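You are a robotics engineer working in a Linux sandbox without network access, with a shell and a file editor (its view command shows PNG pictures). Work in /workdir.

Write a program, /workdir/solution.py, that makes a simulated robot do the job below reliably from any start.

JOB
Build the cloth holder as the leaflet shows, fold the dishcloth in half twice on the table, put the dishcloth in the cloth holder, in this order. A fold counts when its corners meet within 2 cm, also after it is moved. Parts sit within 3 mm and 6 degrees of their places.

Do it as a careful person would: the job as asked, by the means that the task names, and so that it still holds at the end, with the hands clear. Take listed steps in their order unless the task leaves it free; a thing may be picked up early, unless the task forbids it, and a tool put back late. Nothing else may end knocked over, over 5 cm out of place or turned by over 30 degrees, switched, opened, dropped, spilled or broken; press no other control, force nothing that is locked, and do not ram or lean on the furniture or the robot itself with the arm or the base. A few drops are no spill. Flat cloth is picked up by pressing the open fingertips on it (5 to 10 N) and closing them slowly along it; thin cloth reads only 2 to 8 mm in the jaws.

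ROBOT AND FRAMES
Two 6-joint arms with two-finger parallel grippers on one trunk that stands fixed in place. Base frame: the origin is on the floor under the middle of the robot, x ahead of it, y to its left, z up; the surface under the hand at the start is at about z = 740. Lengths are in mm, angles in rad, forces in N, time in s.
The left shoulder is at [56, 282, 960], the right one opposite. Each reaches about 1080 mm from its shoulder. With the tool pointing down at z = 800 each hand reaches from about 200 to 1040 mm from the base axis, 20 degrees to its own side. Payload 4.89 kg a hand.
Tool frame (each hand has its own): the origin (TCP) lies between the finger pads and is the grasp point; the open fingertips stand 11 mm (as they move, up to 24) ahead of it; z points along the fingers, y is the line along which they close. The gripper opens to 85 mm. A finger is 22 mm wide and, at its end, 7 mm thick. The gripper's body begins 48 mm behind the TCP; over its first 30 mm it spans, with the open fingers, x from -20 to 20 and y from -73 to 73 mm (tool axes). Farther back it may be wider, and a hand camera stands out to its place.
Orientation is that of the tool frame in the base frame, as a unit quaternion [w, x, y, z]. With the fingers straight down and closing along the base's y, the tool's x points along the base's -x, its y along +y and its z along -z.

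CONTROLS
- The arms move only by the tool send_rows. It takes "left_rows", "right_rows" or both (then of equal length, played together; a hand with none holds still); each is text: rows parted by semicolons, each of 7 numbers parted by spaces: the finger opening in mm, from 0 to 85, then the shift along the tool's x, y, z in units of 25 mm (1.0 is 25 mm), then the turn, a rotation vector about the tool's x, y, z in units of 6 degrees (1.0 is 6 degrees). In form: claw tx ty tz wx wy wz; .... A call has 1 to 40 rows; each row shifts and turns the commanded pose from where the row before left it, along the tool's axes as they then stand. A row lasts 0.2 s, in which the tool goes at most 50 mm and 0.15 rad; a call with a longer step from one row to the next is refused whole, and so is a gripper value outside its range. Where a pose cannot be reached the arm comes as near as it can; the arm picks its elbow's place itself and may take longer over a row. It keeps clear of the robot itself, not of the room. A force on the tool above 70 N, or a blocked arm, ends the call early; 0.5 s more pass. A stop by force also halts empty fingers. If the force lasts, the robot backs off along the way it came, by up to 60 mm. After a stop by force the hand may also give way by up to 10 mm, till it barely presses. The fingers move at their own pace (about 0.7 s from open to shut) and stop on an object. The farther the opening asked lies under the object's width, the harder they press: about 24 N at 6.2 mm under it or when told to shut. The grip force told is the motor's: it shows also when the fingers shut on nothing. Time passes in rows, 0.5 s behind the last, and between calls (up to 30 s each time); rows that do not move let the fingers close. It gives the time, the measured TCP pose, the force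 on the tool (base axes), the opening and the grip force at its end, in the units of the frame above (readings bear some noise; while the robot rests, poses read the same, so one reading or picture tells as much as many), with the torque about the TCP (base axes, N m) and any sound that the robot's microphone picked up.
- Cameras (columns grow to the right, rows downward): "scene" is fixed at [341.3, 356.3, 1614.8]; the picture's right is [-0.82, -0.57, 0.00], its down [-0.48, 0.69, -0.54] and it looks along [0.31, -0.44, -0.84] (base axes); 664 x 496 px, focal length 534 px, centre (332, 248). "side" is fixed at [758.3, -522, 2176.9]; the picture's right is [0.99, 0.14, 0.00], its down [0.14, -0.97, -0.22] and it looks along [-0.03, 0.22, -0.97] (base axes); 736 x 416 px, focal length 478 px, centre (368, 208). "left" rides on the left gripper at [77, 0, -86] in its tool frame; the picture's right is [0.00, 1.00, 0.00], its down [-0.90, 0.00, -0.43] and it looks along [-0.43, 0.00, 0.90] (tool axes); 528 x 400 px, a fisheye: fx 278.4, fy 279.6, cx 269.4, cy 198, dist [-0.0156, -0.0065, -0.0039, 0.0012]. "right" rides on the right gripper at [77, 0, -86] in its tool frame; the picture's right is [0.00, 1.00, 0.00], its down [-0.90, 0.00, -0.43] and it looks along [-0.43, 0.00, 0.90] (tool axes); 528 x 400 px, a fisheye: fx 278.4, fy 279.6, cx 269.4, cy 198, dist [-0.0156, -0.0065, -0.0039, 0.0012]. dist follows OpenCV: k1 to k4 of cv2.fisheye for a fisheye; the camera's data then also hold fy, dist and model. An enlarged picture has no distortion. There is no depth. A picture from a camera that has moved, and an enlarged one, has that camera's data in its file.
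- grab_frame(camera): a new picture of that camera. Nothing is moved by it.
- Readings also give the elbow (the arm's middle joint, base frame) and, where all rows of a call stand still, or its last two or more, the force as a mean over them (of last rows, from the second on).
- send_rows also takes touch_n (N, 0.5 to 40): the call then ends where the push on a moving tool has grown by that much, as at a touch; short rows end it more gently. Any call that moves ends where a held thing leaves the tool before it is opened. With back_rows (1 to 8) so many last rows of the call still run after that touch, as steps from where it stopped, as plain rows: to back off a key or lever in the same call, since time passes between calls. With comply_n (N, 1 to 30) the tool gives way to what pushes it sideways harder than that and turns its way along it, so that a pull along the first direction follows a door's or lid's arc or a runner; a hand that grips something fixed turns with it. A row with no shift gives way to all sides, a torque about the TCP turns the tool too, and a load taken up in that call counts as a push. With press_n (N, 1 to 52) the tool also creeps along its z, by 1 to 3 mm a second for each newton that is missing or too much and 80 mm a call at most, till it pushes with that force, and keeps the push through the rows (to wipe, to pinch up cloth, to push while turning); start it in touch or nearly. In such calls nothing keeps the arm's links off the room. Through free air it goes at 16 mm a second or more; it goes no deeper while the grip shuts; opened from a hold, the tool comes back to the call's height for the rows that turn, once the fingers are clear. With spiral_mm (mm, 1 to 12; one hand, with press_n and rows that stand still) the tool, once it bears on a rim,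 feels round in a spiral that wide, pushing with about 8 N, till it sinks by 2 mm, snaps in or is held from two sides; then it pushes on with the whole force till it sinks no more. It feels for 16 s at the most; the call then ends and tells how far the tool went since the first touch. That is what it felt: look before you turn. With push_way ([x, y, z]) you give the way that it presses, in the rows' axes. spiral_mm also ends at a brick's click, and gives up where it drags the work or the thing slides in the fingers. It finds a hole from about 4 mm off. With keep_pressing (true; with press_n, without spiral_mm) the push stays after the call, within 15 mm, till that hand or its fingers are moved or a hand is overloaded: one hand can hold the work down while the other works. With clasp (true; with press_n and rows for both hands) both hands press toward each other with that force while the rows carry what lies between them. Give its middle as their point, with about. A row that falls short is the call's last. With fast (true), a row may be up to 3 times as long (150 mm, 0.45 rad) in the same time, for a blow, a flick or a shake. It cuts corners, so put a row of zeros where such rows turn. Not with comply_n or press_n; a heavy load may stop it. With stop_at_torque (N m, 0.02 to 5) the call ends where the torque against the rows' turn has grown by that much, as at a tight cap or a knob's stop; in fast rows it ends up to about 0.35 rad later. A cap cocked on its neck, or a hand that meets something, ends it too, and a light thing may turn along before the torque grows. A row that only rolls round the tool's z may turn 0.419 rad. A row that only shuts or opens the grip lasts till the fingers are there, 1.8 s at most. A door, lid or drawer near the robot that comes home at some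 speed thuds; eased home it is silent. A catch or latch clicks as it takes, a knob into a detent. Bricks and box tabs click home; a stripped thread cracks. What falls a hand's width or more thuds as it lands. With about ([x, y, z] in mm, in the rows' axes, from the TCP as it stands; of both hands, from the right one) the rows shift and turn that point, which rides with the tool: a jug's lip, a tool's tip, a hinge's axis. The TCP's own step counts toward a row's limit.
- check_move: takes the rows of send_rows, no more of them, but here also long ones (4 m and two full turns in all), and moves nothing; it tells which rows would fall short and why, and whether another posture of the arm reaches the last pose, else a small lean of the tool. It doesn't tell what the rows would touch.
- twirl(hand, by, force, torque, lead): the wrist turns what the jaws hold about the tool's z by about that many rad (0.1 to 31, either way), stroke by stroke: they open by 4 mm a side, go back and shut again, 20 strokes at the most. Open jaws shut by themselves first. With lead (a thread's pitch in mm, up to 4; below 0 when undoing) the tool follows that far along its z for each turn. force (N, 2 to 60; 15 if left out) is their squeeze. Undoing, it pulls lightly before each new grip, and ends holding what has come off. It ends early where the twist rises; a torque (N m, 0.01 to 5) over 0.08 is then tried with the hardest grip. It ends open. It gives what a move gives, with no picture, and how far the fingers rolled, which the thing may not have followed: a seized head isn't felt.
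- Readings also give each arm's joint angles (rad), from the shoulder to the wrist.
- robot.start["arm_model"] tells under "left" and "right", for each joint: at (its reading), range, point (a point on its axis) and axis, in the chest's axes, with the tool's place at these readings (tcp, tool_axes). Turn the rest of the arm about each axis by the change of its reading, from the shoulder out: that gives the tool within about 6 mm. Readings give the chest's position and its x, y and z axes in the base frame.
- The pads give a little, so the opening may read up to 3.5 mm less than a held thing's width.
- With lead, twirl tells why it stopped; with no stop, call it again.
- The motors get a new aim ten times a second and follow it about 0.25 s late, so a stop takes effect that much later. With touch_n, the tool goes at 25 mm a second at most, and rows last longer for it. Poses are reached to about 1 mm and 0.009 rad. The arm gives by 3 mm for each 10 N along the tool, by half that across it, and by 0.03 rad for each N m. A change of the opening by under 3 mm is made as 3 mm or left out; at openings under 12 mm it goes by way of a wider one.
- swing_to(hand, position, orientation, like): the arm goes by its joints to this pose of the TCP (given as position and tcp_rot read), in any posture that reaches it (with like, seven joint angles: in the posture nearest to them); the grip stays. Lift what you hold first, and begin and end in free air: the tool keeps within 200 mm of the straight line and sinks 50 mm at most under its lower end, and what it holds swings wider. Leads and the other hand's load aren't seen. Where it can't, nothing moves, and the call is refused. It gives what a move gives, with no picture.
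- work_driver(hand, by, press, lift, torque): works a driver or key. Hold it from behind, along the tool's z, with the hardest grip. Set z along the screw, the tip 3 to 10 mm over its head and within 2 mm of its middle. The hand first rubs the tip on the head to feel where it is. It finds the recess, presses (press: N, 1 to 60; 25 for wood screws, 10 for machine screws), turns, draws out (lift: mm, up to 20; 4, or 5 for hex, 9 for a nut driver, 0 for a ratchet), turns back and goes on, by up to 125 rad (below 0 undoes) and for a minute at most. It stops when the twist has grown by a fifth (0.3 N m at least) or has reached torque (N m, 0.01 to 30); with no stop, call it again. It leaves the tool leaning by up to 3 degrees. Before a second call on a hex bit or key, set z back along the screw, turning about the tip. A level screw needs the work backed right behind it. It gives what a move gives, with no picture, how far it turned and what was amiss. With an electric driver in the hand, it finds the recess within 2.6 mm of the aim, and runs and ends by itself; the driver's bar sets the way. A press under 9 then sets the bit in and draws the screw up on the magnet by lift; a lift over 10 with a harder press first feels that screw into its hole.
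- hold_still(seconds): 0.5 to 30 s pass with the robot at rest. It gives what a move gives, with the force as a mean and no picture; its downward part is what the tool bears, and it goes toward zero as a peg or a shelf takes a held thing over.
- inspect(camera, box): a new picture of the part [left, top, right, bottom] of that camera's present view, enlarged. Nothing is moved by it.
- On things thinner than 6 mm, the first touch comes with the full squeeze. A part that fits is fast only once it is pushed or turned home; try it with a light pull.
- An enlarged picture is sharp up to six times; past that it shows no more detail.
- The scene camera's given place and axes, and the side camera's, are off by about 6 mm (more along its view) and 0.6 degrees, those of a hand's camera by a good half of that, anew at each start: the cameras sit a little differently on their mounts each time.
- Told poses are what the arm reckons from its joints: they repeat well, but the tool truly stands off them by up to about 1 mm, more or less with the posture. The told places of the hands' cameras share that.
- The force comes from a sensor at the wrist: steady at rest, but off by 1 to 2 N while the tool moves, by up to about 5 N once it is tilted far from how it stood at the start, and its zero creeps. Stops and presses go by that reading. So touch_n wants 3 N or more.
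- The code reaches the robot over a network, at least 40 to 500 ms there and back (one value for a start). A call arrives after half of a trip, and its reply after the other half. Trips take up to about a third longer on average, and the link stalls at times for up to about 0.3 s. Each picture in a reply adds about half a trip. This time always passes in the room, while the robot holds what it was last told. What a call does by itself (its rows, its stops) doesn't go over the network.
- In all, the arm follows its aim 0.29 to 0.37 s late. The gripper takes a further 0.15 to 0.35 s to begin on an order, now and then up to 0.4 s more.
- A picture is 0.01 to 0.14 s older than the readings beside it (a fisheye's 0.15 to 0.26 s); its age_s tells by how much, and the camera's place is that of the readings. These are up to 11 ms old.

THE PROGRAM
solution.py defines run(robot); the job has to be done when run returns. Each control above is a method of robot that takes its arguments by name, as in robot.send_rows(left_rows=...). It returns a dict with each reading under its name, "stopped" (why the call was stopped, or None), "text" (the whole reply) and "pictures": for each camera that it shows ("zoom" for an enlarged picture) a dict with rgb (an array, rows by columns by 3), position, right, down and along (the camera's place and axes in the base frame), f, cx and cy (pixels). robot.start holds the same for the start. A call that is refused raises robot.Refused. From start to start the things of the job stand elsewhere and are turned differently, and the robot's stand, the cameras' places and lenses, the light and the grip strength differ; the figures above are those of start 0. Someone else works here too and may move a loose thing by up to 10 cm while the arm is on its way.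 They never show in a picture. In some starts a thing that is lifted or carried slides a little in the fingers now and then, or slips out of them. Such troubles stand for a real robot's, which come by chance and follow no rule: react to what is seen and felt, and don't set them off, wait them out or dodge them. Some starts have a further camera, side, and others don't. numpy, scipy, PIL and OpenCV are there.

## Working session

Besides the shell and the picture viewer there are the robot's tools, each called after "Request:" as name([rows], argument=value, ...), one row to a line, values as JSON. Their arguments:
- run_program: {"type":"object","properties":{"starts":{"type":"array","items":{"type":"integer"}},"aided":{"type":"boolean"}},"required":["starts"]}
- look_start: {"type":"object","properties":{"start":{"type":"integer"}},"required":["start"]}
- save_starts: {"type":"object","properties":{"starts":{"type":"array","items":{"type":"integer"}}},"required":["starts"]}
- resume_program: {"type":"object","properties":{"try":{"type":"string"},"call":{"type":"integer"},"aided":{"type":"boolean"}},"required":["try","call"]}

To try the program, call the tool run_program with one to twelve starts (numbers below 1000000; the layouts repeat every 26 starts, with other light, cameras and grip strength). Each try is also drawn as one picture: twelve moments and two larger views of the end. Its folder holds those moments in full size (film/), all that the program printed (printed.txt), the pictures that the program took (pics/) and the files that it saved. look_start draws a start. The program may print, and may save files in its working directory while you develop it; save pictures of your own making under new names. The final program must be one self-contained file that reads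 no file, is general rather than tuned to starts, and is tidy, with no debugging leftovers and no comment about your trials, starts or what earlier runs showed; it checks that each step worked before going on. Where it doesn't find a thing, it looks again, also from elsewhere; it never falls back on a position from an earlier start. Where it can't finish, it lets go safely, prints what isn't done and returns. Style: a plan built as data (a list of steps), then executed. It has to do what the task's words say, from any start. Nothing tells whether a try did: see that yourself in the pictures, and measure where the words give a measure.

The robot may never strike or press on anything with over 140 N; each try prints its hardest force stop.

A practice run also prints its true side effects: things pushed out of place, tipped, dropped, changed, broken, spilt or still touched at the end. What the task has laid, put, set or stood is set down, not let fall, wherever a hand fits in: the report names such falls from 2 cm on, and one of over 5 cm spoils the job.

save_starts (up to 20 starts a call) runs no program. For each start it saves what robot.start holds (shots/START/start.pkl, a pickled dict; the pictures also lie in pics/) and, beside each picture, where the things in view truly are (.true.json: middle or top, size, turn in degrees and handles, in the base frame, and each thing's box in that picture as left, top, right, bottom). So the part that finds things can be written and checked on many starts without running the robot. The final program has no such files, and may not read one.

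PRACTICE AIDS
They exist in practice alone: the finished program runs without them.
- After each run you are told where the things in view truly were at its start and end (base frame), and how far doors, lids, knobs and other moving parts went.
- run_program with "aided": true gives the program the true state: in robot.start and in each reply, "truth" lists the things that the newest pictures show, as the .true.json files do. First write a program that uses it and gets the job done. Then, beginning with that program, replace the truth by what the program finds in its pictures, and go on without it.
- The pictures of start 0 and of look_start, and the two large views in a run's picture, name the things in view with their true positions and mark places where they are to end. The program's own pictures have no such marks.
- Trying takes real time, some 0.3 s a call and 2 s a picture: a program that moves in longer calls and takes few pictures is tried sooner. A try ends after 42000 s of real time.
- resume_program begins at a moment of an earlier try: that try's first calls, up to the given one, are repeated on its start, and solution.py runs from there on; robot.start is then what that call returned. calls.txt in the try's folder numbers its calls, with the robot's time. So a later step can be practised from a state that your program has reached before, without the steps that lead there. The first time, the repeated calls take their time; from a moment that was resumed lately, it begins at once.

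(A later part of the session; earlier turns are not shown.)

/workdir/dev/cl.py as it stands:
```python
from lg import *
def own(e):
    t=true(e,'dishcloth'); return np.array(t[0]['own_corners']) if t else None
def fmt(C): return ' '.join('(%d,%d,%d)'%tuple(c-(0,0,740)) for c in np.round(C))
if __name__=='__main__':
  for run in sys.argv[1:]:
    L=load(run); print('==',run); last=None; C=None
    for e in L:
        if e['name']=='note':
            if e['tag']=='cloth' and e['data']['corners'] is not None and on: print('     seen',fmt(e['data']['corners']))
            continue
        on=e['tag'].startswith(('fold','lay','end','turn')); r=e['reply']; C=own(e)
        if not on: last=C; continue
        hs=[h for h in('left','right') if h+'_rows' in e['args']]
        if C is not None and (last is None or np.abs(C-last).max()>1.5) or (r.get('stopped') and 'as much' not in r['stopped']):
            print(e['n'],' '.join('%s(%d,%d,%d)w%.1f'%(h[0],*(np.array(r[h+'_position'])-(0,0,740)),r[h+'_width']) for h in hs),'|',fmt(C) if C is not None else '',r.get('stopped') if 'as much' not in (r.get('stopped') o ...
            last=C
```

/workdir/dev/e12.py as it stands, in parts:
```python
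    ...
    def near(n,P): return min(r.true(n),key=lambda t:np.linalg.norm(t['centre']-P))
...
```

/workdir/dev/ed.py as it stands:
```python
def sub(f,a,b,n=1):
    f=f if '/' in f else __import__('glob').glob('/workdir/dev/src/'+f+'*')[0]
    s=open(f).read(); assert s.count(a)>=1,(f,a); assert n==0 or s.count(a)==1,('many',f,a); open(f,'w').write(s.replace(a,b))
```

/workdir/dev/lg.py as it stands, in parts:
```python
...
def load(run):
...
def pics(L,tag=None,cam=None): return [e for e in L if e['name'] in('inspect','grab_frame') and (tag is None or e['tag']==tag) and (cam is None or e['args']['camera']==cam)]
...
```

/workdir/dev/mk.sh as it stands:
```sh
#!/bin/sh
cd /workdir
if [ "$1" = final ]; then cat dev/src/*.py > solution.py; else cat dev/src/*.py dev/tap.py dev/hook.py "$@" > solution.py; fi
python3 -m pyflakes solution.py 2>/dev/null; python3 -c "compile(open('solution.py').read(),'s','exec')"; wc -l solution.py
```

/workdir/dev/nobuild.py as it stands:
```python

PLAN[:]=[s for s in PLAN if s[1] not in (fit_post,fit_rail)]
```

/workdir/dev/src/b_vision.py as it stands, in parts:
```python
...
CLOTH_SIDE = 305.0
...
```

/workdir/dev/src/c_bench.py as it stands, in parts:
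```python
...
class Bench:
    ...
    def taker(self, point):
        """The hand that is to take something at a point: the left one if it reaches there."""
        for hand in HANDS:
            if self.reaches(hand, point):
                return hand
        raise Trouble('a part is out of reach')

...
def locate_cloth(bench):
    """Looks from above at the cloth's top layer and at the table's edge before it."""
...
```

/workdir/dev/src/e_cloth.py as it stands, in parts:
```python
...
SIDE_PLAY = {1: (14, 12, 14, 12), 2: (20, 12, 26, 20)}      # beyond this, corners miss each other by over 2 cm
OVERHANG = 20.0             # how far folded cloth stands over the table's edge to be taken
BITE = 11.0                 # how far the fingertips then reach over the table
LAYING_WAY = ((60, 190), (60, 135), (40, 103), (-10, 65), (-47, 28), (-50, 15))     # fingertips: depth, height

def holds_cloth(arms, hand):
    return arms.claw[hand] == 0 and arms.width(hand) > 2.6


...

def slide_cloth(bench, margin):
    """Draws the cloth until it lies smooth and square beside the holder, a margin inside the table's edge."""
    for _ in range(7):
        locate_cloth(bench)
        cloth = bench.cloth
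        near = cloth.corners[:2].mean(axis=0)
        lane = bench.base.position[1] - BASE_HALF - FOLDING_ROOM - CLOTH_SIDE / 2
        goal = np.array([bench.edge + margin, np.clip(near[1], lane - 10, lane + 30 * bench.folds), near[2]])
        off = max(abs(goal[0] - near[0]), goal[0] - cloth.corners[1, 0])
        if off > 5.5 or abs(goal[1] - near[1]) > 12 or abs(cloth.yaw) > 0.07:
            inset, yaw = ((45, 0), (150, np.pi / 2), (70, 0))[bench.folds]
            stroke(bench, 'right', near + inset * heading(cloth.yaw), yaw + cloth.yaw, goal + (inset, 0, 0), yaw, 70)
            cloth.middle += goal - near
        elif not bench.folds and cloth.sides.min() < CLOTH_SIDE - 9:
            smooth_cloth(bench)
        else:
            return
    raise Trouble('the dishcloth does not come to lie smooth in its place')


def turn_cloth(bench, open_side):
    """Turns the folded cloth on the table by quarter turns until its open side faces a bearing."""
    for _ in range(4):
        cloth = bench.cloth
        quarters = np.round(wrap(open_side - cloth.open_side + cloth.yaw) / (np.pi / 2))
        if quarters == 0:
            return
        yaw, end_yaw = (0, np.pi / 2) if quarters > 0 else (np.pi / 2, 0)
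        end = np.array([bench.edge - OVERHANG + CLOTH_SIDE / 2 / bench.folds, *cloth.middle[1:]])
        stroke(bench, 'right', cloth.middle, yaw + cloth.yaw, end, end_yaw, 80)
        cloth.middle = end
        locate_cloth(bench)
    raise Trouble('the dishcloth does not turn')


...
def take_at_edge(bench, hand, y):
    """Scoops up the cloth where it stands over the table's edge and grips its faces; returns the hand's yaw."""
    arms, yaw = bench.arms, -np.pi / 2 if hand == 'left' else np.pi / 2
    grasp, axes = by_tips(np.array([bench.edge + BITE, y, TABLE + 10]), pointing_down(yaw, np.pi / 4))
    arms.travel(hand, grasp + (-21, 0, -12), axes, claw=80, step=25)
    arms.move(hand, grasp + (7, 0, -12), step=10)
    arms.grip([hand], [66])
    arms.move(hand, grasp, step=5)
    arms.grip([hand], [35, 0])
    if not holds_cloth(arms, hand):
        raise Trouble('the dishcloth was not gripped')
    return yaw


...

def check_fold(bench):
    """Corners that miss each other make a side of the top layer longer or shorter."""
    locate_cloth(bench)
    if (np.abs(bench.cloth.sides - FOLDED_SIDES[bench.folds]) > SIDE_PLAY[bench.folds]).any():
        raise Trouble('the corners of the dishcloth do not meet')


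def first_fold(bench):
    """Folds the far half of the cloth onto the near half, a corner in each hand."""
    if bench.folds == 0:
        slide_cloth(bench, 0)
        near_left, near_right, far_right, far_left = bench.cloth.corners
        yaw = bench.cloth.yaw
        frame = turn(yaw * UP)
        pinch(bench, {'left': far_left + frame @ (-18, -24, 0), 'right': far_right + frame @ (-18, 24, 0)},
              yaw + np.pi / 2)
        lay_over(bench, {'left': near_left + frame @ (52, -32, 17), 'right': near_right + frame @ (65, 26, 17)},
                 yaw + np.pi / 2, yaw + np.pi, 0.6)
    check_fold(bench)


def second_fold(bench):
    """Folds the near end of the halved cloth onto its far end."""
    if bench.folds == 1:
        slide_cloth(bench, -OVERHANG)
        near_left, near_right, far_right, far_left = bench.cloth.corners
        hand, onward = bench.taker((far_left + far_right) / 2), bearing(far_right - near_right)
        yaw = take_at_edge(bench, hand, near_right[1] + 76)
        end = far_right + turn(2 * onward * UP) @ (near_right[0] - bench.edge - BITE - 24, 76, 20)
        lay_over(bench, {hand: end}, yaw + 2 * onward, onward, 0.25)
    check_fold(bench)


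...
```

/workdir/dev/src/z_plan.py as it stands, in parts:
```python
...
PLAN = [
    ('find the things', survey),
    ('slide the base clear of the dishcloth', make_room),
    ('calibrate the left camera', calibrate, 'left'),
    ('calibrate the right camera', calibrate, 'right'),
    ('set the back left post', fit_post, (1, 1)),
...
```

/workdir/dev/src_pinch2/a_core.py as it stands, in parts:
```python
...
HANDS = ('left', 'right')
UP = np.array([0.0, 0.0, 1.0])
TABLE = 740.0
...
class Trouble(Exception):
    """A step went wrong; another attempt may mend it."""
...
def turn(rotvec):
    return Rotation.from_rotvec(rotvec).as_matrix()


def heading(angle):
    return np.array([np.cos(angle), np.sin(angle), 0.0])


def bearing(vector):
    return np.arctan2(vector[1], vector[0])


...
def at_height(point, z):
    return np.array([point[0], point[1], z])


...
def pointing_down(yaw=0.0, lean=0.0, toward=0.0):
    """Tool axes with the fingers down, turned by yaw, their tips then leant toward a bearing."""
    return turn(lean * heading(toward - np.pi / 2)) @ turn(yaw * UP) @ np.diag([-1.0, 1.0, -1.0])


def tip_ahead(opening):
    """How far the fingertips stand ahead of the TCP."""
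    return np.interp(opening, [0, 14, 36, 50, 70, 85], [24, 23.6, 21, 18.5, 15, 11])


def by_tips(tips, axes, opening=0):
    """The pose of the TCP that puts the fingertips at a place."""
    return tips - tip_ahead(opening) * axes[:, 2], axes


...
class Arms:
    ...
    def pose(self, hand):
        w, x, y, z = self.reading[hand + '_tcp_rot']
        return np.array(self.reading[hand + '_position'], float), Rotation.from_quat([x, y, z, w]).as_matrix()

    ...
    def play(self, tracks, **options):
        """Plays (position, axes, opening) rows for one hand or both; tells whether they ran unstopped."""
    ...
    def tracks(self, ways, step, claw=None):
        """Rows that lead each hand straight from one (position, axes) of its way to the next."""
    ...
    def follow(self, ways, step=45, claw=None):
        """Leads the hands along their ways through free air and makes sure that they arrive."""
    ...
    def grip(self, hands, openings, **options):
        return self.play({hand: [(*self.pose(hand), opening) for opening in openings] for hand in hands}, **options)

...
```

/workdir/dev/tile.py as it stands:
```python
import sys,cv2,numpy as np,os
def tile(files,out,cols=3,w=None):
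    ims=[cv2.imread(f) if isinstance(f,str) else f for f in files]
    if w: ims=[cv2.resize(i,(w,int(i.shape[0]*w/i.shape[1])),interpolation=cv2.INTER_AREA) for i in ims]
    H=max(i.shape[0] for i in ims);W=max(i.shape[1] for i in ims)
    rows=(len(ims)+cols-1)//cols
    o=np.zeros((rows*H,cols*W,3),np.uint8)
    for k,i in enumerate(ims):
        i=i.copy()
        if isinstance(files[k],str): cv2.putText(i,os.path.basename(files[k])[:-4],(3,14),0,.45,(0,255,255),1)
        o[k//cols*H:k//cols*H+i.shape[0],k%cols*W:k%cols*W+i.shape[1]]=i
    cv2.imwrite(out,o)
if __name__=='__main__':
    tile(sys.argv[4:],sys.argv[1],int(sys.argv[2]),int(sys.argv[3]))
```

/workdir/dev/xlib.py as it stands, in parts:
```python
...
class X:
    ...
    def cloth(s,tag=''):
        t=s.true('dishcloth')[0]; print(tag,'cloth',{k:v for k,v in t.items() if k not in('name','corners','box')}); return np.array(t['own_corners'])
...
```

```bash
cd /workdir/dev; for r in 59 70 84 95; do python cl.py 041_start$r | awk '/,14\) \(/{on=1} /==/{print} on{print}' | head -16; done; python cl.py 041_start95 | head -24
```

```text
== 041_start59
     seen (564,161,14) (568,-132,14) (723,-143,14) (721,167,14)
75 r(676,13,19)w80.9 | (514,-48,-6) (813,-77,4) (813,-75,16) (521,-49,8) 
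     seen (537,106,14) (522,-49,14) (813,-78,14) (840,77,14)
     seen (537,105,14) (522,-49,14) (813,-78,14) (839,76,14)
83 r(675,27,23)w70.8 | (516,-51,-5) (815,-53,4) (815,-51,16) (523,-51,9) 
     seen (524,104,14) (524,-51,14) (816,-54,14) (830,103,14)
91 l(537,24,26)w5.2 | (516,-40,7) (816,-53,4) (816,-50,16) (524,-47,14) 
92 l(768,22,56)w5.2 | (776,-44,60) (816,-53,4) (816,-51,14) (799,-45,46) 
93 l(768,22,56)w35.1 | (798,-47,39) (816,-53,5) (816,-51,13) (807,-47,35) 
94 l(820,22,118)w35.1 | (803,-49,21) (816,-53,4) (816,-52,10) (812,-49,15) 
     seen (668,98,25) (660,-47,25) (804,-52,25) (803,100,25)
101 r(600,24,27)w80.9 | (532,-51,20) (532,-66,2) (533,-66,8) (534,-61,13) 
     seen (524,91,25) (528,-52,25) (681,-34,25) (666,97,25)
     seen (525,91,25) (529,-53,25) (681,-34,25) (666,96,25)
118 l(538,-11,28)w9.6 | (536,-50,37) (527,-60,9) (531,-63,18) (535,-59,28) 
== 041_start70
     seen (465,-39,14) (469,-334,14) (625,-342,14) (621,-33,14)
59 r(577,-187,19)w80.4 | (415,-247,-6) (713,-278,4) (714,-277,10) (421,-249,9) 
     seen (438,-95,14) (422,-250,14) (715,-279,14) (740,-124,14)
     seen (438,-95,14) (422,-250,14) (715,-278,14) (740,-123,14)
67 r(576,-173,23)w70.4 | (419,-251,-2) (719,-253,4) (719,-252,10) (426,-252,11) 
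     seen (427,-97,14) (427,-253,14) (721,-253,14) (732,-96,14)
74 r(438,-177,27)w4.8 | (419,-238,4) (719,-252,4) (719,-251,11) (425,-247,14) 
75 r(673,-176,57)w4.8 | (687,-243,47) (719,-252,4) (719,-251,10) (701,-245,42) 
76 r(673,-176,57)w34.8 | (698,-243,31) (719,-252,4) (719,-251,10) (709,-244,25) 
77 r(725,-176,118)w34.8 | (699,-245,22) (719,-252,4) (719,-252,9) (710,-246,15) 
     seen (562,-103,25) (560,-248,25) (700,-247,25) (696,-100,25)
83 r(501,-175,27)w80.4 | (434,-248,20) (431,-270,1) (431,-270,7) (435,-260,13) 
84 r(541,-174,235)w80.0 | (432,-248,19) (431,-270,1) (431,-270,7) (434,-260,13) 
     seen (428,-111,25) (430,-248,25) (582,-236,25) (569,-105,25)
     seen (428,-111,25) (430,-248,25) (582,-236,25) (569,-106,25)
== 041_start84
     seen (468,53,14) (485,-234,14) (635,-244,14) (624,62,14)
67 r(577,-91,19)w80.4 | (415,-152,-6) (711,-185,3) (708,-182,15) (421,-152,10) 
     seen (440,0,14) (423,-154,14) (709,-183,14) (743,-32,14)
     seen (440,0,14) (422,-154,14) (708,-183,14) (744,-32,14)
75 r(576,-77,22)w70.5 | (417,-155,-4) (716,-156,4) (712,-153,15) (424,-155,11) 
     seen (425,-2,14) (426,-156,14) (713,-153,14) (731,0,14)
83 l(438,-80,27)w4.8 | (415,-143,4) (716,-156,4) (713,-152,15) (423,-150,16) 
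84 l(663,-79,56)w4.5 | (670,-147,55) (716,-156,4) (712,-153,14) (688,-150,45) 
85 l(663,-79,56)w34.8 | (685,-150,30) (716,-156,4) (713,-153,13) (698,-150,25) 
86 l(714,-76,117)w34.8 | (687,-151,22) (716,-156,4) (713,-154,10) (700,-152,15) 
     seen (561,-8,25) (555,-149,25) (687,-154,25) (688,-7,25)
     seen (560,-7,25) (554,-148,25) (686,-153,25) (690,-6,25)
     seen (561,-6,25) (555,-148,25) (687,-153,25) (689,-7,25)
     seen (560,-6,25) (555,-148,25) (687,-153,25) (690,-7,25)
     seen (560,-7,25) (554,-149,25) (687,-153,25) (690,-6,25)
== 041_start95
153 l(571,-33,104)w30.1 r(593,-273,103)w30.1 | (603,4,3) (613,-298,4) (619,-299,14) (606,-10,15) 
     seen (606,-11,14) (617,-299,14) (770,-304,14) (758,5,14)
160 r(726,-151,19)w80.0 | (560,-209,-7) (855,-248,4) (856,-244,14) (571,-209,11) 
161 r(748,-151,363)w80.0 | (560,-209,-8) (856,-248,4) (858,-244,14) (571,-209,11) 
     seen (587,-55,14) (571,-208,14) (857,-245,14) (891,-95,14)
     seen (588,-55,14) (571,-208,14) (858,-245,14) (891,-95,14)
168 r(725,-132,23)w70.1 | (564,-212,-8) (860,-221,4) (861,-217,14) (575,-210,12) 
     seen (574,-57,14) (575,-210,14) (862,-218,14) (882,-66,14)
174 r(590,-134,26)w65.9 | (563,-212,-6) (861,-221,4) (862,-217,14) (575,-210,12) 
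175 r(582,-134,20)w8.0 | (560,-205,3) (861,-221,4) (862,-216,14) (573,-208,14) 
176 r(823,-139,70)w4.8 | (816,-210,78) (861,-220,5) (862,-216,13) (853,-208,62) 
177 r(823,-139,70)w34.9 | (855,-215,49) (861,-221,5) (862,-216,12) (863,-211,46) 
178 r(869,-141,118)w34.9 | (865,-219,21) (861,-221,3) (863,-217,9) (874,-216,13) 
     seen (727,-63,25) (715,-209,25) (864,-220,25) (871,-66,25)
184 r(651,-139,27)w80.6 | (581,-220,20) (581,-218,1) (585,-219,7) (586,-230,12) 
== 041_start95
     seen (648,28,5) (646,-275,5) (955,-283,5) (957,23,5)
51 r(632,-144,19)w70.4 | (587,6,3) (594,-296,5) (898,-294,3) (891,6,3) 
     seen (584,6,5) (592,-297,5) (900,-294,5) (893,10,5)
57 r(640,-144,20)w70.4 | (587,3,3) (594,-293,5) (897,-294,3) (890,6,3) 
58 r(771,-144,354)w70.4 | (587,5,3) (594,-295,5) (897,-294,3) (890,6,3) 
     seen (584,6,5) (592,-297,5) (900,-294,5) (893,9,5)
63 r(639,-145,19)w70.4 | (587,1,3) (594,-294,5) (897,-294,3) (890,6,3) 
64 r(772,-144,354)w70.4 | (587,4,3) (594,-295,5) (897,-294,3) (890,6,3) 
     seen (585,4,5) (592,-296,5) (900,-294,5) (893,10,5)
69 r(639,-146,19)w70.4 | (587,0,3) (595,-294,5) (897,-294,3) (890,6,3) 
70 r(773,-143,354)w70.4 | (587,3,3) (594,-296,5) (897,-294,3) (890,6,3) 
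     seen (584,4,5) (593,-297,5) (900,-294,5) (893,9,5)
75 r(640,-146,20)w70.4 | (587,-2,3) (595,-294,5) (898,-294,3) (890,6,3) 
76 r(772,-142,354)w70.4 | (586,2,3) (595,-296,5) (898,-294,3) (890,6,3) 
     seen (584,3,5) (593,-297,5) (900,-295,5) (893,9,5)
81 r(639,-146,19)w70.4 | (587,-3,3) (595,-294,5) (898,-294,3) (890,6,3) 
82 r(771,-143,355)w70.4 | (586,2,3) (595,-296,5) (898,-294,3) (890,6,3) 
     seen (584,2,5) (593,-297,5) (900,-294,5) (893,9,5)
87 r(639,-147,20)w70.4 | (587,-3,3) (595,-295,5) (898,-294,3) (890,6,3) 
88 r(640,-147,148)w70.4 | (586,2,3) (595,-296,5) (898,-294,3) (890,6,3) 
     seen (584,2,5) (594,-297,5) (900,-294,5) (893,9,5)
94 r(639,-147,19)w70.4 | (586,-4,3) (595,-296,5) (898,-294,3) (890,6,3) 
95 r(771,-144,354)w70.4 | (586,1,3) (595,-297,5) (898,-294,3) (890,6,3) 
```

```bash
cd /workdir/dev; python - <<'EOF'
from ed import sub
sub('e_',"BITE = 11.0 ","BITE = 10.0 ")
sub('e_',"y, TABLE + 10]), pointing_down(yaw, np.pi / 4))","y, TABLE + 13]), pointing_down(yaw, np.pi / 4))")
sub('e_',"grasp + (-21, 0, -12)","grasp + (-21, 0, -15)")
sub('e_',"grasp + (7, 0, -12)","grasp + (8, 0, -15)")
sub('e_',"off = max(abs(goal[0] - near[0]), goal[0] - cloth.corners[1, 0])\n        if off > 5.5 or","if not -10 < near[0] - goal[0] < 5 or")
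EOF
cat > xf.py <<'EOF'

def lay_over(bench, ends, yaw, onward, lean):
    arms, arcs = bench.arms, {}
    last=pointing_down(yaw)
    for hand, end in ends.items():
        position, axes = arms.pose(hand)
        start = position + tip_ahead(0) * axes[:, 2]
        twist = Rotation.from_matrix(axes.T @ last).as_rotvec()
        arcs[hand] = [by_tips(start + (end - start) * (1 - np.cos(a)) / 2 + 85 * np.sin(a) * UP,
                              axes @ turn(twist * min(2*a / np.pi,1))) for a in np.linspace(0, np.pi, 11)[1:]]
    arms.play(arms.tracks(arcs, 15))
    arms.grip(ends, [15])
    arms.play({hand:[(*by_tips(end+max(opening-20,0)/2*heading(onward),last,opening-5),opening) for opening in range(20,70,5)] for hand,end in ends.items()})
    arms.robot.grab_frame(camera=hand)
    bench.folds += 1
    bench.cloth.middle += 65 * heading(onward)
    arms.follow({hand: [(arms.position(hand)+50*UP,last)] for hand in ends}, step=10)
def second_fold(bench):
    slide_cloth(bench, -OVERHANG)
    near_left, near_right, far_right, far_left = bench.cloth.corners
    hand, onward = bench.taker((far_left + far_right) / 2), bearing(far_right - near_right)
    yaw = take_at_edge(bench, hand, near_right[1] + 76)
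    end = far_right + turn(2 * onward * UP) @ (near_right[0] - bench.edge - BITE - 10, 76, 9)
    lay_over(bench, {hand: end}, yaw + 2 * onward, onward, 0.25)
    locate_cloth(bench)
PLAN[:]=[('fold it in half again',second_fold)]
EOF
python res.py 041_start59 "fold it" dev/xf.py;python res.py 041_start70 "fold it" dev/xf.py; python res.py 041_start84 "fold it" dev/xf.py
```

```text
1528 solution.py
resume 041_start59 call 77
1528 solution.py
resume 041_start70 call 61
1528 solution.py
resume 041_start84 call 69
```

Request:
resume_program(try="041_start84", call=69, aided=true)

```text
start 84: the program ran to its end; ended at 244 s after 25 calls; force stops 0; side effects: none; picture: runs/042_start84/film.png
truly, at the start (base frame, mm): cloth holder middle [657.0, 115.0, 754.0], turned -79.0 degrees; corner post middle [530.0, -303.0, 784.0], turned -91.0 degrees; corner post middle [590.0, -304.0, 784.0], turned -91.0 degrees; corner post middle [650.0, -305.0, 784.0], turned -91.0 degrees; corner post middle [710.0, -306.0, 784.0], turned -91.0 degrees; holder rail middle [559.0, -481.0, 757.0], turned 84.0 degrees; holder rail middle [618.0, -420.0, 757.0], turned -91.0 degrees; holder rail middle [619.0, -365.0, 757.0], turned -91.0 degrees; dishcloth middle [656.0, -79.0, 749.0], its own corners [[505.0, 72.0, 743.0], [498.0, -219.0, 745.0], [801.0, -230.0, 743.0], [803.0, 63.0, 770.0]], 100% lying open; table top [845.0, -90.0, 740.0], turned 90.0 degrees; cloth holder top [657.0, 115.0, 754.0], turned -79.0 degrees; rail board middle [619.0, -390.0, 750.0], turned -91.0 degrees; red t-shirt middle [745.0, 617.0, 742.0], its own corners (two of the hem, then the upper outer ends) [[578.0, 385.0, 742.0], [911.0, 385.0, 742.0], [997.0, 731.0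, 743.0], [492.0, 731.0, 743.0]], the middle of its top edge [745.0, 819.0, 742.0], 100% lying open
truly, at the end (base frame, mm): cloth holder middle [604.0, 239.0, 754.0], turned -93.0 degrees; corner post middle [530.0, -303.0, 784.0], turned -91.0 degrees; corner post middle [590.0, -304.0, 784.0], turned -91.0 degrees; corner post middle [650.0, -305.0, 784.0], turned -91.0 degrees; corner post middle [710.0, -306.0, 784.0], turned -91.0 degrees; holder rail middle [559.0, -481.0, 757.0], turned 84.0 degrees; holder rail middle [618.0, -420.0, 757.0], turned -91.0 degrees; holder rail middle [619.0, -365.0, 757.0], turned -91.0 degrees; dishcloth middle [640.0, -81.0, 752.0], its own corners [[700.0, -149.0, 763.0], [716.0, -156.0, 744.0], [713.0, -154.0, 749.0], [711.0, -150.0, 755.0]], 28% lying open; table top [845.0, -90.0, 740.0], turned 90.0 degrees; cloth holder top [604.0, 239.0, 754.0], turned -93.0 degrees; cloth holder leaflet middle [987.0, -49.0, 873.0], turned -85.0 degrees; red t-shirt middle [745.0, 617.0, 742.0], its own corners (two of the hem, then the upper outer ends) [[578.0, 385.0, 742.0], [911.0, 385.0, 742.0], [997.0, 731.0, 743.0], [492.0, 731.0, 743.0]], the middle of its top edge [745.0, 819.0, 742.0], 100% lying open; rail board middle [619.0, -390.0, 750.0], turned -91.0 degrees
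wall 121
```

```bash
cd /workdir/dev; python cl.py 042_start84; python lg.py 042_start84 12 30 a; python - <<'EOF'
from lg import *
from tile import tile
L=load('042_start84'); tile([e['file'] for e in pics(L)][-2:],'/tmp/a.png',2,450)
EOF
```

```text
== 042_start84
     seen (439,1,14) (423,-154,14) (709,-183,14) (743,-32,14)
7 r(576,-76,22)w70.5 | (418,-155,-4) (716,-156,4) (712,-153,15) (424,-154,11) 
     seen (425,-2,14) (426,-156,14) (713,-154,14) (731,-1,14)
15 l(437,-81,30)w4.8 | (418,-147,10) (716,-156,4) (712,-153,15) (426,-151,18) 
16 l(671,-78,47)w4.5 | (675,-145,54) (716,-156,4) (713,-153,13) (701,-146,39) 
17 l(671,-78,47)w14.4 | (693,-147,42) (716,-156,4) (713,-153,13) (704,-147,36) 
18 l(694,-78,39)w65.1 | (700,-149,23) (716,-156,4) (713,-154,9) (711,-150,15) 
     seen (566,-6,25) (559,-148,25) (701,-152,25) (700,-3,25)
12 fold it in half ag send 212.9 l[446.1 -80.1 755.7] w80.4 F[-0.1  1.   0.4] | 
13 fold it in half ag send 214.4 l[446.1 -80.  755.6] w66.3 F[-0.1  0.8  0.3] | 
14 fold it in half ag send 216.1 l[437.3 -80.9 770.2] w66.3 F[0.1 0.8 0. ] | 
15 fold it in half ag send 218.7 l[437.4 -81.  770.3] w4.8 F[0.4 0.8 0.4] | dishcloth[574, -82, 747] yNone tNone 
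16 fold it in half ag send 224.9 l[671.6 -78.5 787.4] w4.5 F[0.4 0.2 0.5] | dishcloth[639, -81, 754] yNone tNone 
17 fold it in half ag send 226.3 l[671.7 -78.5 787.4] w14.4 F[ 0.   0.1 -0.2] | 
18 fold it in half ag send 229.1 l[694.8 -78.5 779.6] w65.1 F[-0.1  0.1  0.1] | dishcloth[640, -81, 752] yNone tNone 
19 fold it in half ag grab None  | 
20 fold it in half ag send 231.4 l[694.5 -78.7 829.6] w65.1 F[ 0.   0.  -0.7] | 
21 fold it in half ag send 236.8 l[426.3 692.3 961.8] w65.1 F[-0.3  0.  -0.8] | 
22 fold it in half ag send 237.8 l[430.4 692.6 959.6] w65.1 F[-0.1  0.6 -0.2] | 
23 fold it in half ag send 242.2 r[677.2 -76.5 978.3] w69.9 F[-0.2  0.3  0.4] | 
24 fold it in half ag insp None  | 
25 end hold 243.9  | 
```

View /tmp/a.png

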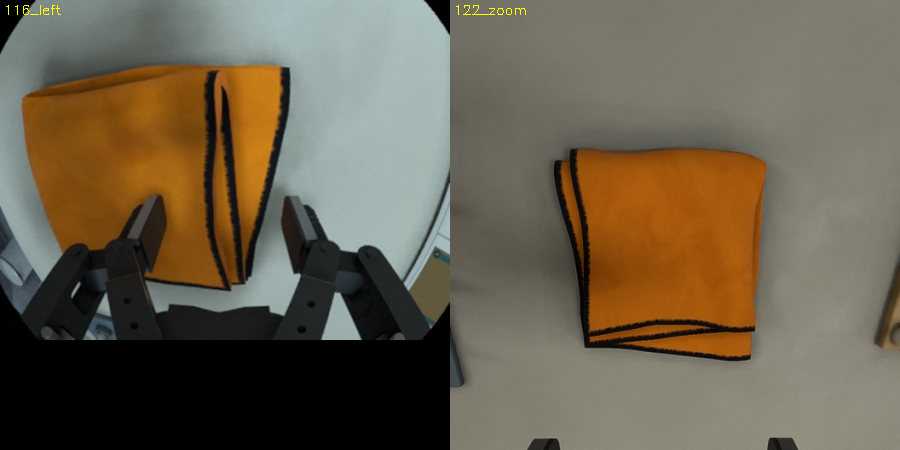

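```bash
cd /workdir/dev; sed -i 's/(near_right\[0\] - bench.edge - BITE - 10, 76, 9)/(-28, 76, 9)/' xf.py; echo "OVERHANG=12" >> xf.py; python res.py 041_start84 "fold it" dev/xf.py
```

```text
1529 solution.py
resume 041_start84 call 69
```

Request:
resume_program(try="041_start84", call=69, aided=true)

```text
start 84: the program ran to its end; ended at 244 s after 24 calls; force stops 0; side effects: none; picture: runs/043_start84/film.png
truly, at the start (base frame, mm): cloth holder middle [657.0, 115.0, 754.0], turned -79.0 degrees; corner post middle [530.0, -303.0, 784.0], turned -91.0 degrees; corner post middle [590.0, -304.0, 784.0], turned -91.0 degrees; corner post middle [650.0, -305.0, 784.0], turned -91.0 degrees; corner post middle [710.0, -306.0, 784.0], turned -91.0 degrees; holder rail middle [559.0, -481.0, 757.0], turned 84.0 degrees; holder rail middle [618.0, -420.0, 757.0], turned -91.0 degrees; holder rail middle [619.0, -365.0, 757.0], turned -91.0 degrees; dishcloth middle [656.0, -79.0, 749.0], its own corners [[505.0, 72.0, 743.0], [498.0, -219.0, 745.0], [801.0, -230.0, 743.0], [803.0, 63.0, 770.0]], 100% lying open; table top [845.0, -90.0, 740.0], turned 90.0 degrees; cloth holder top [657.0, 115.0, 754.0], turned -79.0 degrees; rail board middle [619.0, -390.0, 750.0], turned -91.0 degrees; red t-shirt middle [745.0, 617.0, 742.0], its own corners (two of the hem, then the upper outer ends) [[578.0, 385.0, 742.0], [911.0, 385.0, 742.0], [997.0, 731.0, 743.0], [492.0, 731.0, 743.0]], the middle of its top edge [745.0, 819.0, 742.0], 100% lying open
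truly, at the end (base frame, mm): cloth holder middle [604.0, 239.0, 754.0], turned -93.0 degrees; corner post middle [530.0, -303.0, 784.0], turned -91.0 degrees; corner post middle [590.0, -304.0, 784.0], turned -91.0 degrees; corner post middle [650.0, -305.0, 784.0], turned -91.0 degrees; corner post middle [710.0, -306.0, 784.0], turned -91.0 degrees; holder rail middle [559.0, -481.0, 757.0], turned 84.0 degrees; holder rail middle [618.0, -420.0, 757.0], turned -91.0 degrees; holder rail middle [619.0, -365.0, 757.0], turned -91.0 degrees; dishcloth middle [654.0, -80.0, 753.0], its own corners [[721.0, -148.0, 761.0], [724.0, -155.0, 743.0], [720.0, -153.0, 749.0], [731.0, -149.0, 753.0]], 26% lying open; table top [845.0, -90.0, 740.0], turned 90.0 degrees; cloth holder top [604.0, 239.0, 754.0], turned -93.0 degrees; cloth holder leaflet middle [987.0, -49.0, 873.0], turned -85.0 degrees; red t-shirt middle [745.0, 617.0, 742.0], its own corners (two of the hem, then the upper outer ends) [[578.0, 385.0, 742.0], [911.0, 385.0, 742.0], [997.0, 731.0, 743.0], [492.0, 731.0, 743.0]], the middle of its top edge [745.0, 819.0, 742.0], 100% lying open; rail board middle [619.0, -390.0, 750.0], turned -91.0 degrees
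wall 126
```

```bash
cd /workdir/dev; sed -i 's/OVERHANG=12/OVERHANG=27/' xf.py; python res.py 041_start84 "fold it" dev/xf.py
```

```text
1529 solution.py
resume 041_start84 call 69
```

Request:
resume_program(try="041_start84", call=69, aided=true)

```text
start 84: the program ran to its end; ended at 243 s after 24 calls; force stops 0; side effects: none; picture: runs/044_start84/film.png
truly, at the start (base frame, mm): cloth holder middle [657.0, 115.0, 754.0], turned -79.0 degrees; corner post middle [530.0, -303.0, 784.0], turned -91.0 degrees; corner post middle [590.0, -304.0, 784.0], turned -91.0 degrees; corner post middle [650.0, -305.0, 784.0], turned -91.0 degrees; corner post middle [710.0, -306.0, 784.0], turned -91.0 degrees; holder rail middle [559.0, -481.0, 757.0], turned 84.0 degrees; holder rail middle [618.0, -420.0, 757.0], turned -91.0 degrees; holder rail middle [619.0, -365.0, 757.0], turned -91.0 degrees; dishcloth middle [656.0, -79.0, 749.0], its own corners [[505.0, 72.0, 743.0], [498.0, -219.0, 745.0], [801.0, -230.0, 743.0], [803.0, 63.0, 770.0]], 100% lying open; table top [845.0, -90.0, 740.0], turned 90.0 degrees; cloth holder top [657.0, 115.0, 754.0], turned -79.0 degrees; rail board middle [619.0, -390.0, 750.0], turned -91.0 degrees; red t-shirt middle [745.0, 617.0, 742.0], its own corners (two of the hem, then the upper outer ends) [[578.0, 385.0, 742.0], [911.0, 385.0, 742.0], [997.0, 731.0, 743.0], [492.0, 731.0, 743.0]], the middle of its top edge [745.0, 819.0, 742.0], 100% lying open
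truly, at the end (base frame, mm): cloth holder middle [604.0, 239.0, 754.0], turned -93.0 degrees; corner post middle [530.0, -303.0, 784.0], turned -91.0 degrees; corner post middle [590.0, -304.0, 784.0], turned -91.0 degrees; corner post middle [650.0, -305.0, 784.0], turned -91.0 degrees; corner post middle [710.0, -306.0, 784.0], turned -91.0 degrees; holder rail middle [559.0, -481.0, 757.0], turned 84.0 degrees; holder rail middle [618.0, -420.0, 757.0], turned -91.0 degrees; holder rail middle [619.0, -365.0, 757.0], turned -91.0 degrees; dishcloth middle [643.0, -82.0, 753.0], its own corners [[714.0, -154.0, 761.0], [709.0, -155.0, 743.0], [706.0, -153.0, 749.0], [722.0, -152.0, 752.0]], 27% lying open; table top [845.0, -90.0, 740.0], turned 90.0 degrees; cloth holder top [604.0, 239.0, 754.0], turned -93.0 degrees; cloth holder leaflet middle [987.0, -49.0, 873.0], turned -85.0 degrees; red t-shirt middle [745.0, 617.0, 742.0], its own corners (two of the hem, then the upper outer ends) [[578.0, 385.0, 742.0], [911.0, 385.0, 742.0], [997.0, 731.0, 743.0], [492.0, 731.0, 743.0]], the middle of its top edge [745.0, 819.0, 742.0], 100% lying open; rail board middle [619.0, -390.0, 750.0], turned -91.0 degrees
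wall 121
```

```bash
cd /workdir/dev; python cl.py 043_start84 044_start84
```

```text
== 043_start84
     seen (440,0,14) (422,-154,14) (708,-183,14) (743,-32,14)
7 r(583,-77,22)w70.5 | (424,-154,0) (723,-156,4) (719,-152,15) (432,-153,14) 
     seen (432,-1,14) (433,-156,14) (720,-153,14) (739,-1,14)
15 l(439,-79,29)w4.5 | (425,-147,7) (723,-156,4) (720,-152,15) (433,-150,16) 
16 l(691,-77,48)w4.5 | (701,-135,56) (724,-155,4) (720,-153,11) (722,-145,39) 
17 l(691,-77,48)w15.3 | (711,-141,47) (724,-155,4) (720,-153,11) (723,-146,37) 
18 l(713,-76,39)w65.1 | (721,-148,21) (724,-155,3) (720,-153,9) (731,-149,13) 
     seen (582,-4,25) (574,-146,25) (721,-151,25) (720,0,25)
== 044_start84
     seen (440,0,14) (422,-154,14) (708,-183,14) (743,-32,14)
7 r(569,-77,22)w70.5 | (416,-156,-13) (710,-156,4) (706,-153,15) (419,-156,5) 
     seen (418,-4,14) (421,-158,14) (706,-154,14) (724,-1,14)
14 l(437,-80,29)w66.3 | (412,-155,-6) (710,-156,4) (706,-153,15) (418,-155,9) 
15 l(437,-80,29)w4.8 | (412,-147,13) (710,-156,4) (706,-153,15) (420,-151,20) 
16 l(676,-80,47)w4.8 | (680,-145,64) (711,-154,4) (707,-152,11) (710,-147,45) 
17 l(677,-80,46)w14.7 | (703,-151,47) (710,-154,4) (706,-152,11) (712,-149,42) 
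18 l(699,-77,40)w65.7 | (714,-154,21) (709,-155,3) (706,-153,9) (722,-152,12) 
     seen (571,-7,25) (565,-150,25) (714,-157,25) (714,-3,25)
```

```bash
cd /workdir/dev; python - <<'EOF'
from ed import sub
s=open('src/e_cloth.py').read()
a=s.index('def lay_over'); b=s.index("def check_fold")
s=s[:a]+'''def swing_over(bench, ends, end_axes):
    """Swings held cloth over in an arc until the fingertips stand at their ends."""
    arms, arcs = bench.arms, {}
    for hand, end in ends.items():
        position, axes = arms.pose(hand)
        start = position + tip_ahead(0) * axes[:, 2]
        twist = Rotation.from_matrix(axes.T @ end_axes).as_rotvec()
        arcs[hand] = [by_tips(start + (end - start) * (1 - np.cos(a)) / 2 + 85 * np.sin(a) * UP,
                              axes @ turn(twist * a / np.pi)) for a in np.linspace(0, np.pi, 11)[1:]]
    if not arms.play(arms.tracks(arcs, 15)) or not all(holds_cloth(arms, hand) for hand in ends):
        reached = np.argmin([np.linalg.norm(arms.position(hand) - position) for position, _ in arcs[hand]])
        arms.follow({hand: way[reached::-1] for hand, way in arcs.items()}, step=15)
        raise Trouble('the dishcloth slipped from the fingers')
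    bench.folds += 1
    bench.cloth.middle += at_height(end - start, 0) / 4


'''+s[b:]
open('src/e_cloth.py','w').write(s)
sub('e_','''        lay_over(bench, {'left': near_left + frame @ (52, -32, 17), 'right': near_right + frame @ (65, 26, 17)},
                 yaw + np.pi / 2, yaw + np.pi, 0.6)
''','''        ends = {'left': near_left + frame @ (52, -32, 17), 'right': near_right + frame @ (65, 26, 17)}
        swing_over(bench, ends, pointing_down(yaw + np.pi / 2, 0.6, yaw))
        bench.arms.grip(HANDS, [15, 30, 30])
        sweeping = pointing_down(yaw + np.pi / 2, 0.35, yaw)
        bench.arms.follow({hand: [by_tips(end + frame @ shift, sweeping) for shift in ((-55, 0, 12), (-58, 0, 60))]
                           for hand, end in ends.items()}, step=10)
''')
sub('e_','''a corner in each hand."""''','''a corner in each hand, and sweeps the corners flat."""''')
sub('e_','''        end = far_right + turn(2 * onward * UP) @ (near_right[0] - bench.edge - BITE - 24, 76, 20)
        lay_over(bench, {hand: end}, yaw + 2 * onward, onward, 0.25)
''','''        end, axes = far_right + turn(2 * onward * UP) @ (-31, 74, 9), pointing_down(yaw + 2 * onward)
        swing_over(bench, {hand: end}, axes)
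        bench.arms.grip([hand], [15])
        bench.arms.play({hand: [(*by_tips(end + (wider / 2, 0, 0), axes, 15 + wider), 20 + wider)
                                for wider in range(0, 50, 5)]})
''')
sub('e_','''onto its far end."""''','''onto its far end; one finger stays on it as the jaws open."""''')
sub('e_','''def slide_cloth(bench, margin):
    """Draws the cloth until it lies smooth and square beside the holder, a margin inside the table's edge."""''','''def slide_cloth(bench, least, most):
    """Draws the cloth smooth and square beside the holder, until it stands so far over the table's edge."""''')
sub('e_',"bench.edge + margin,","bench.edge - least - 4,")
sub('e_',"if not -10 < near[0] - goal[0] < 5 or","if not least < bench.edge - near[0] < most or")
sub('e_',"slide_cloth(bench, 0)","slide_cloth(bench, -6, 12)")
sub('e_',"        slide_cloth(bench, -OVERHANG)","        slide_cloth(bench, 8, 17)")
sub('e_',"    slide_cloth(bench, -OVERHANG)","    slide_cloth(bench, 16, 27)")
sub('e_',"bench.edge - OVERHANG + CLOTH_SIDE","bench.edge + CLOTH_SIDE")
sub('e_','''OVERHANG = 20.0             # how far folded cloth stands over the table's edge to be taken
BITE = 10.0                 # how far the fingertips then reach over the table
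''','')
sub('e_',"bench.edge + BITE","bench.edge + 10")
EOF
./mk.sh dev/nobuild.py
```

```text
1492 solution.py
```

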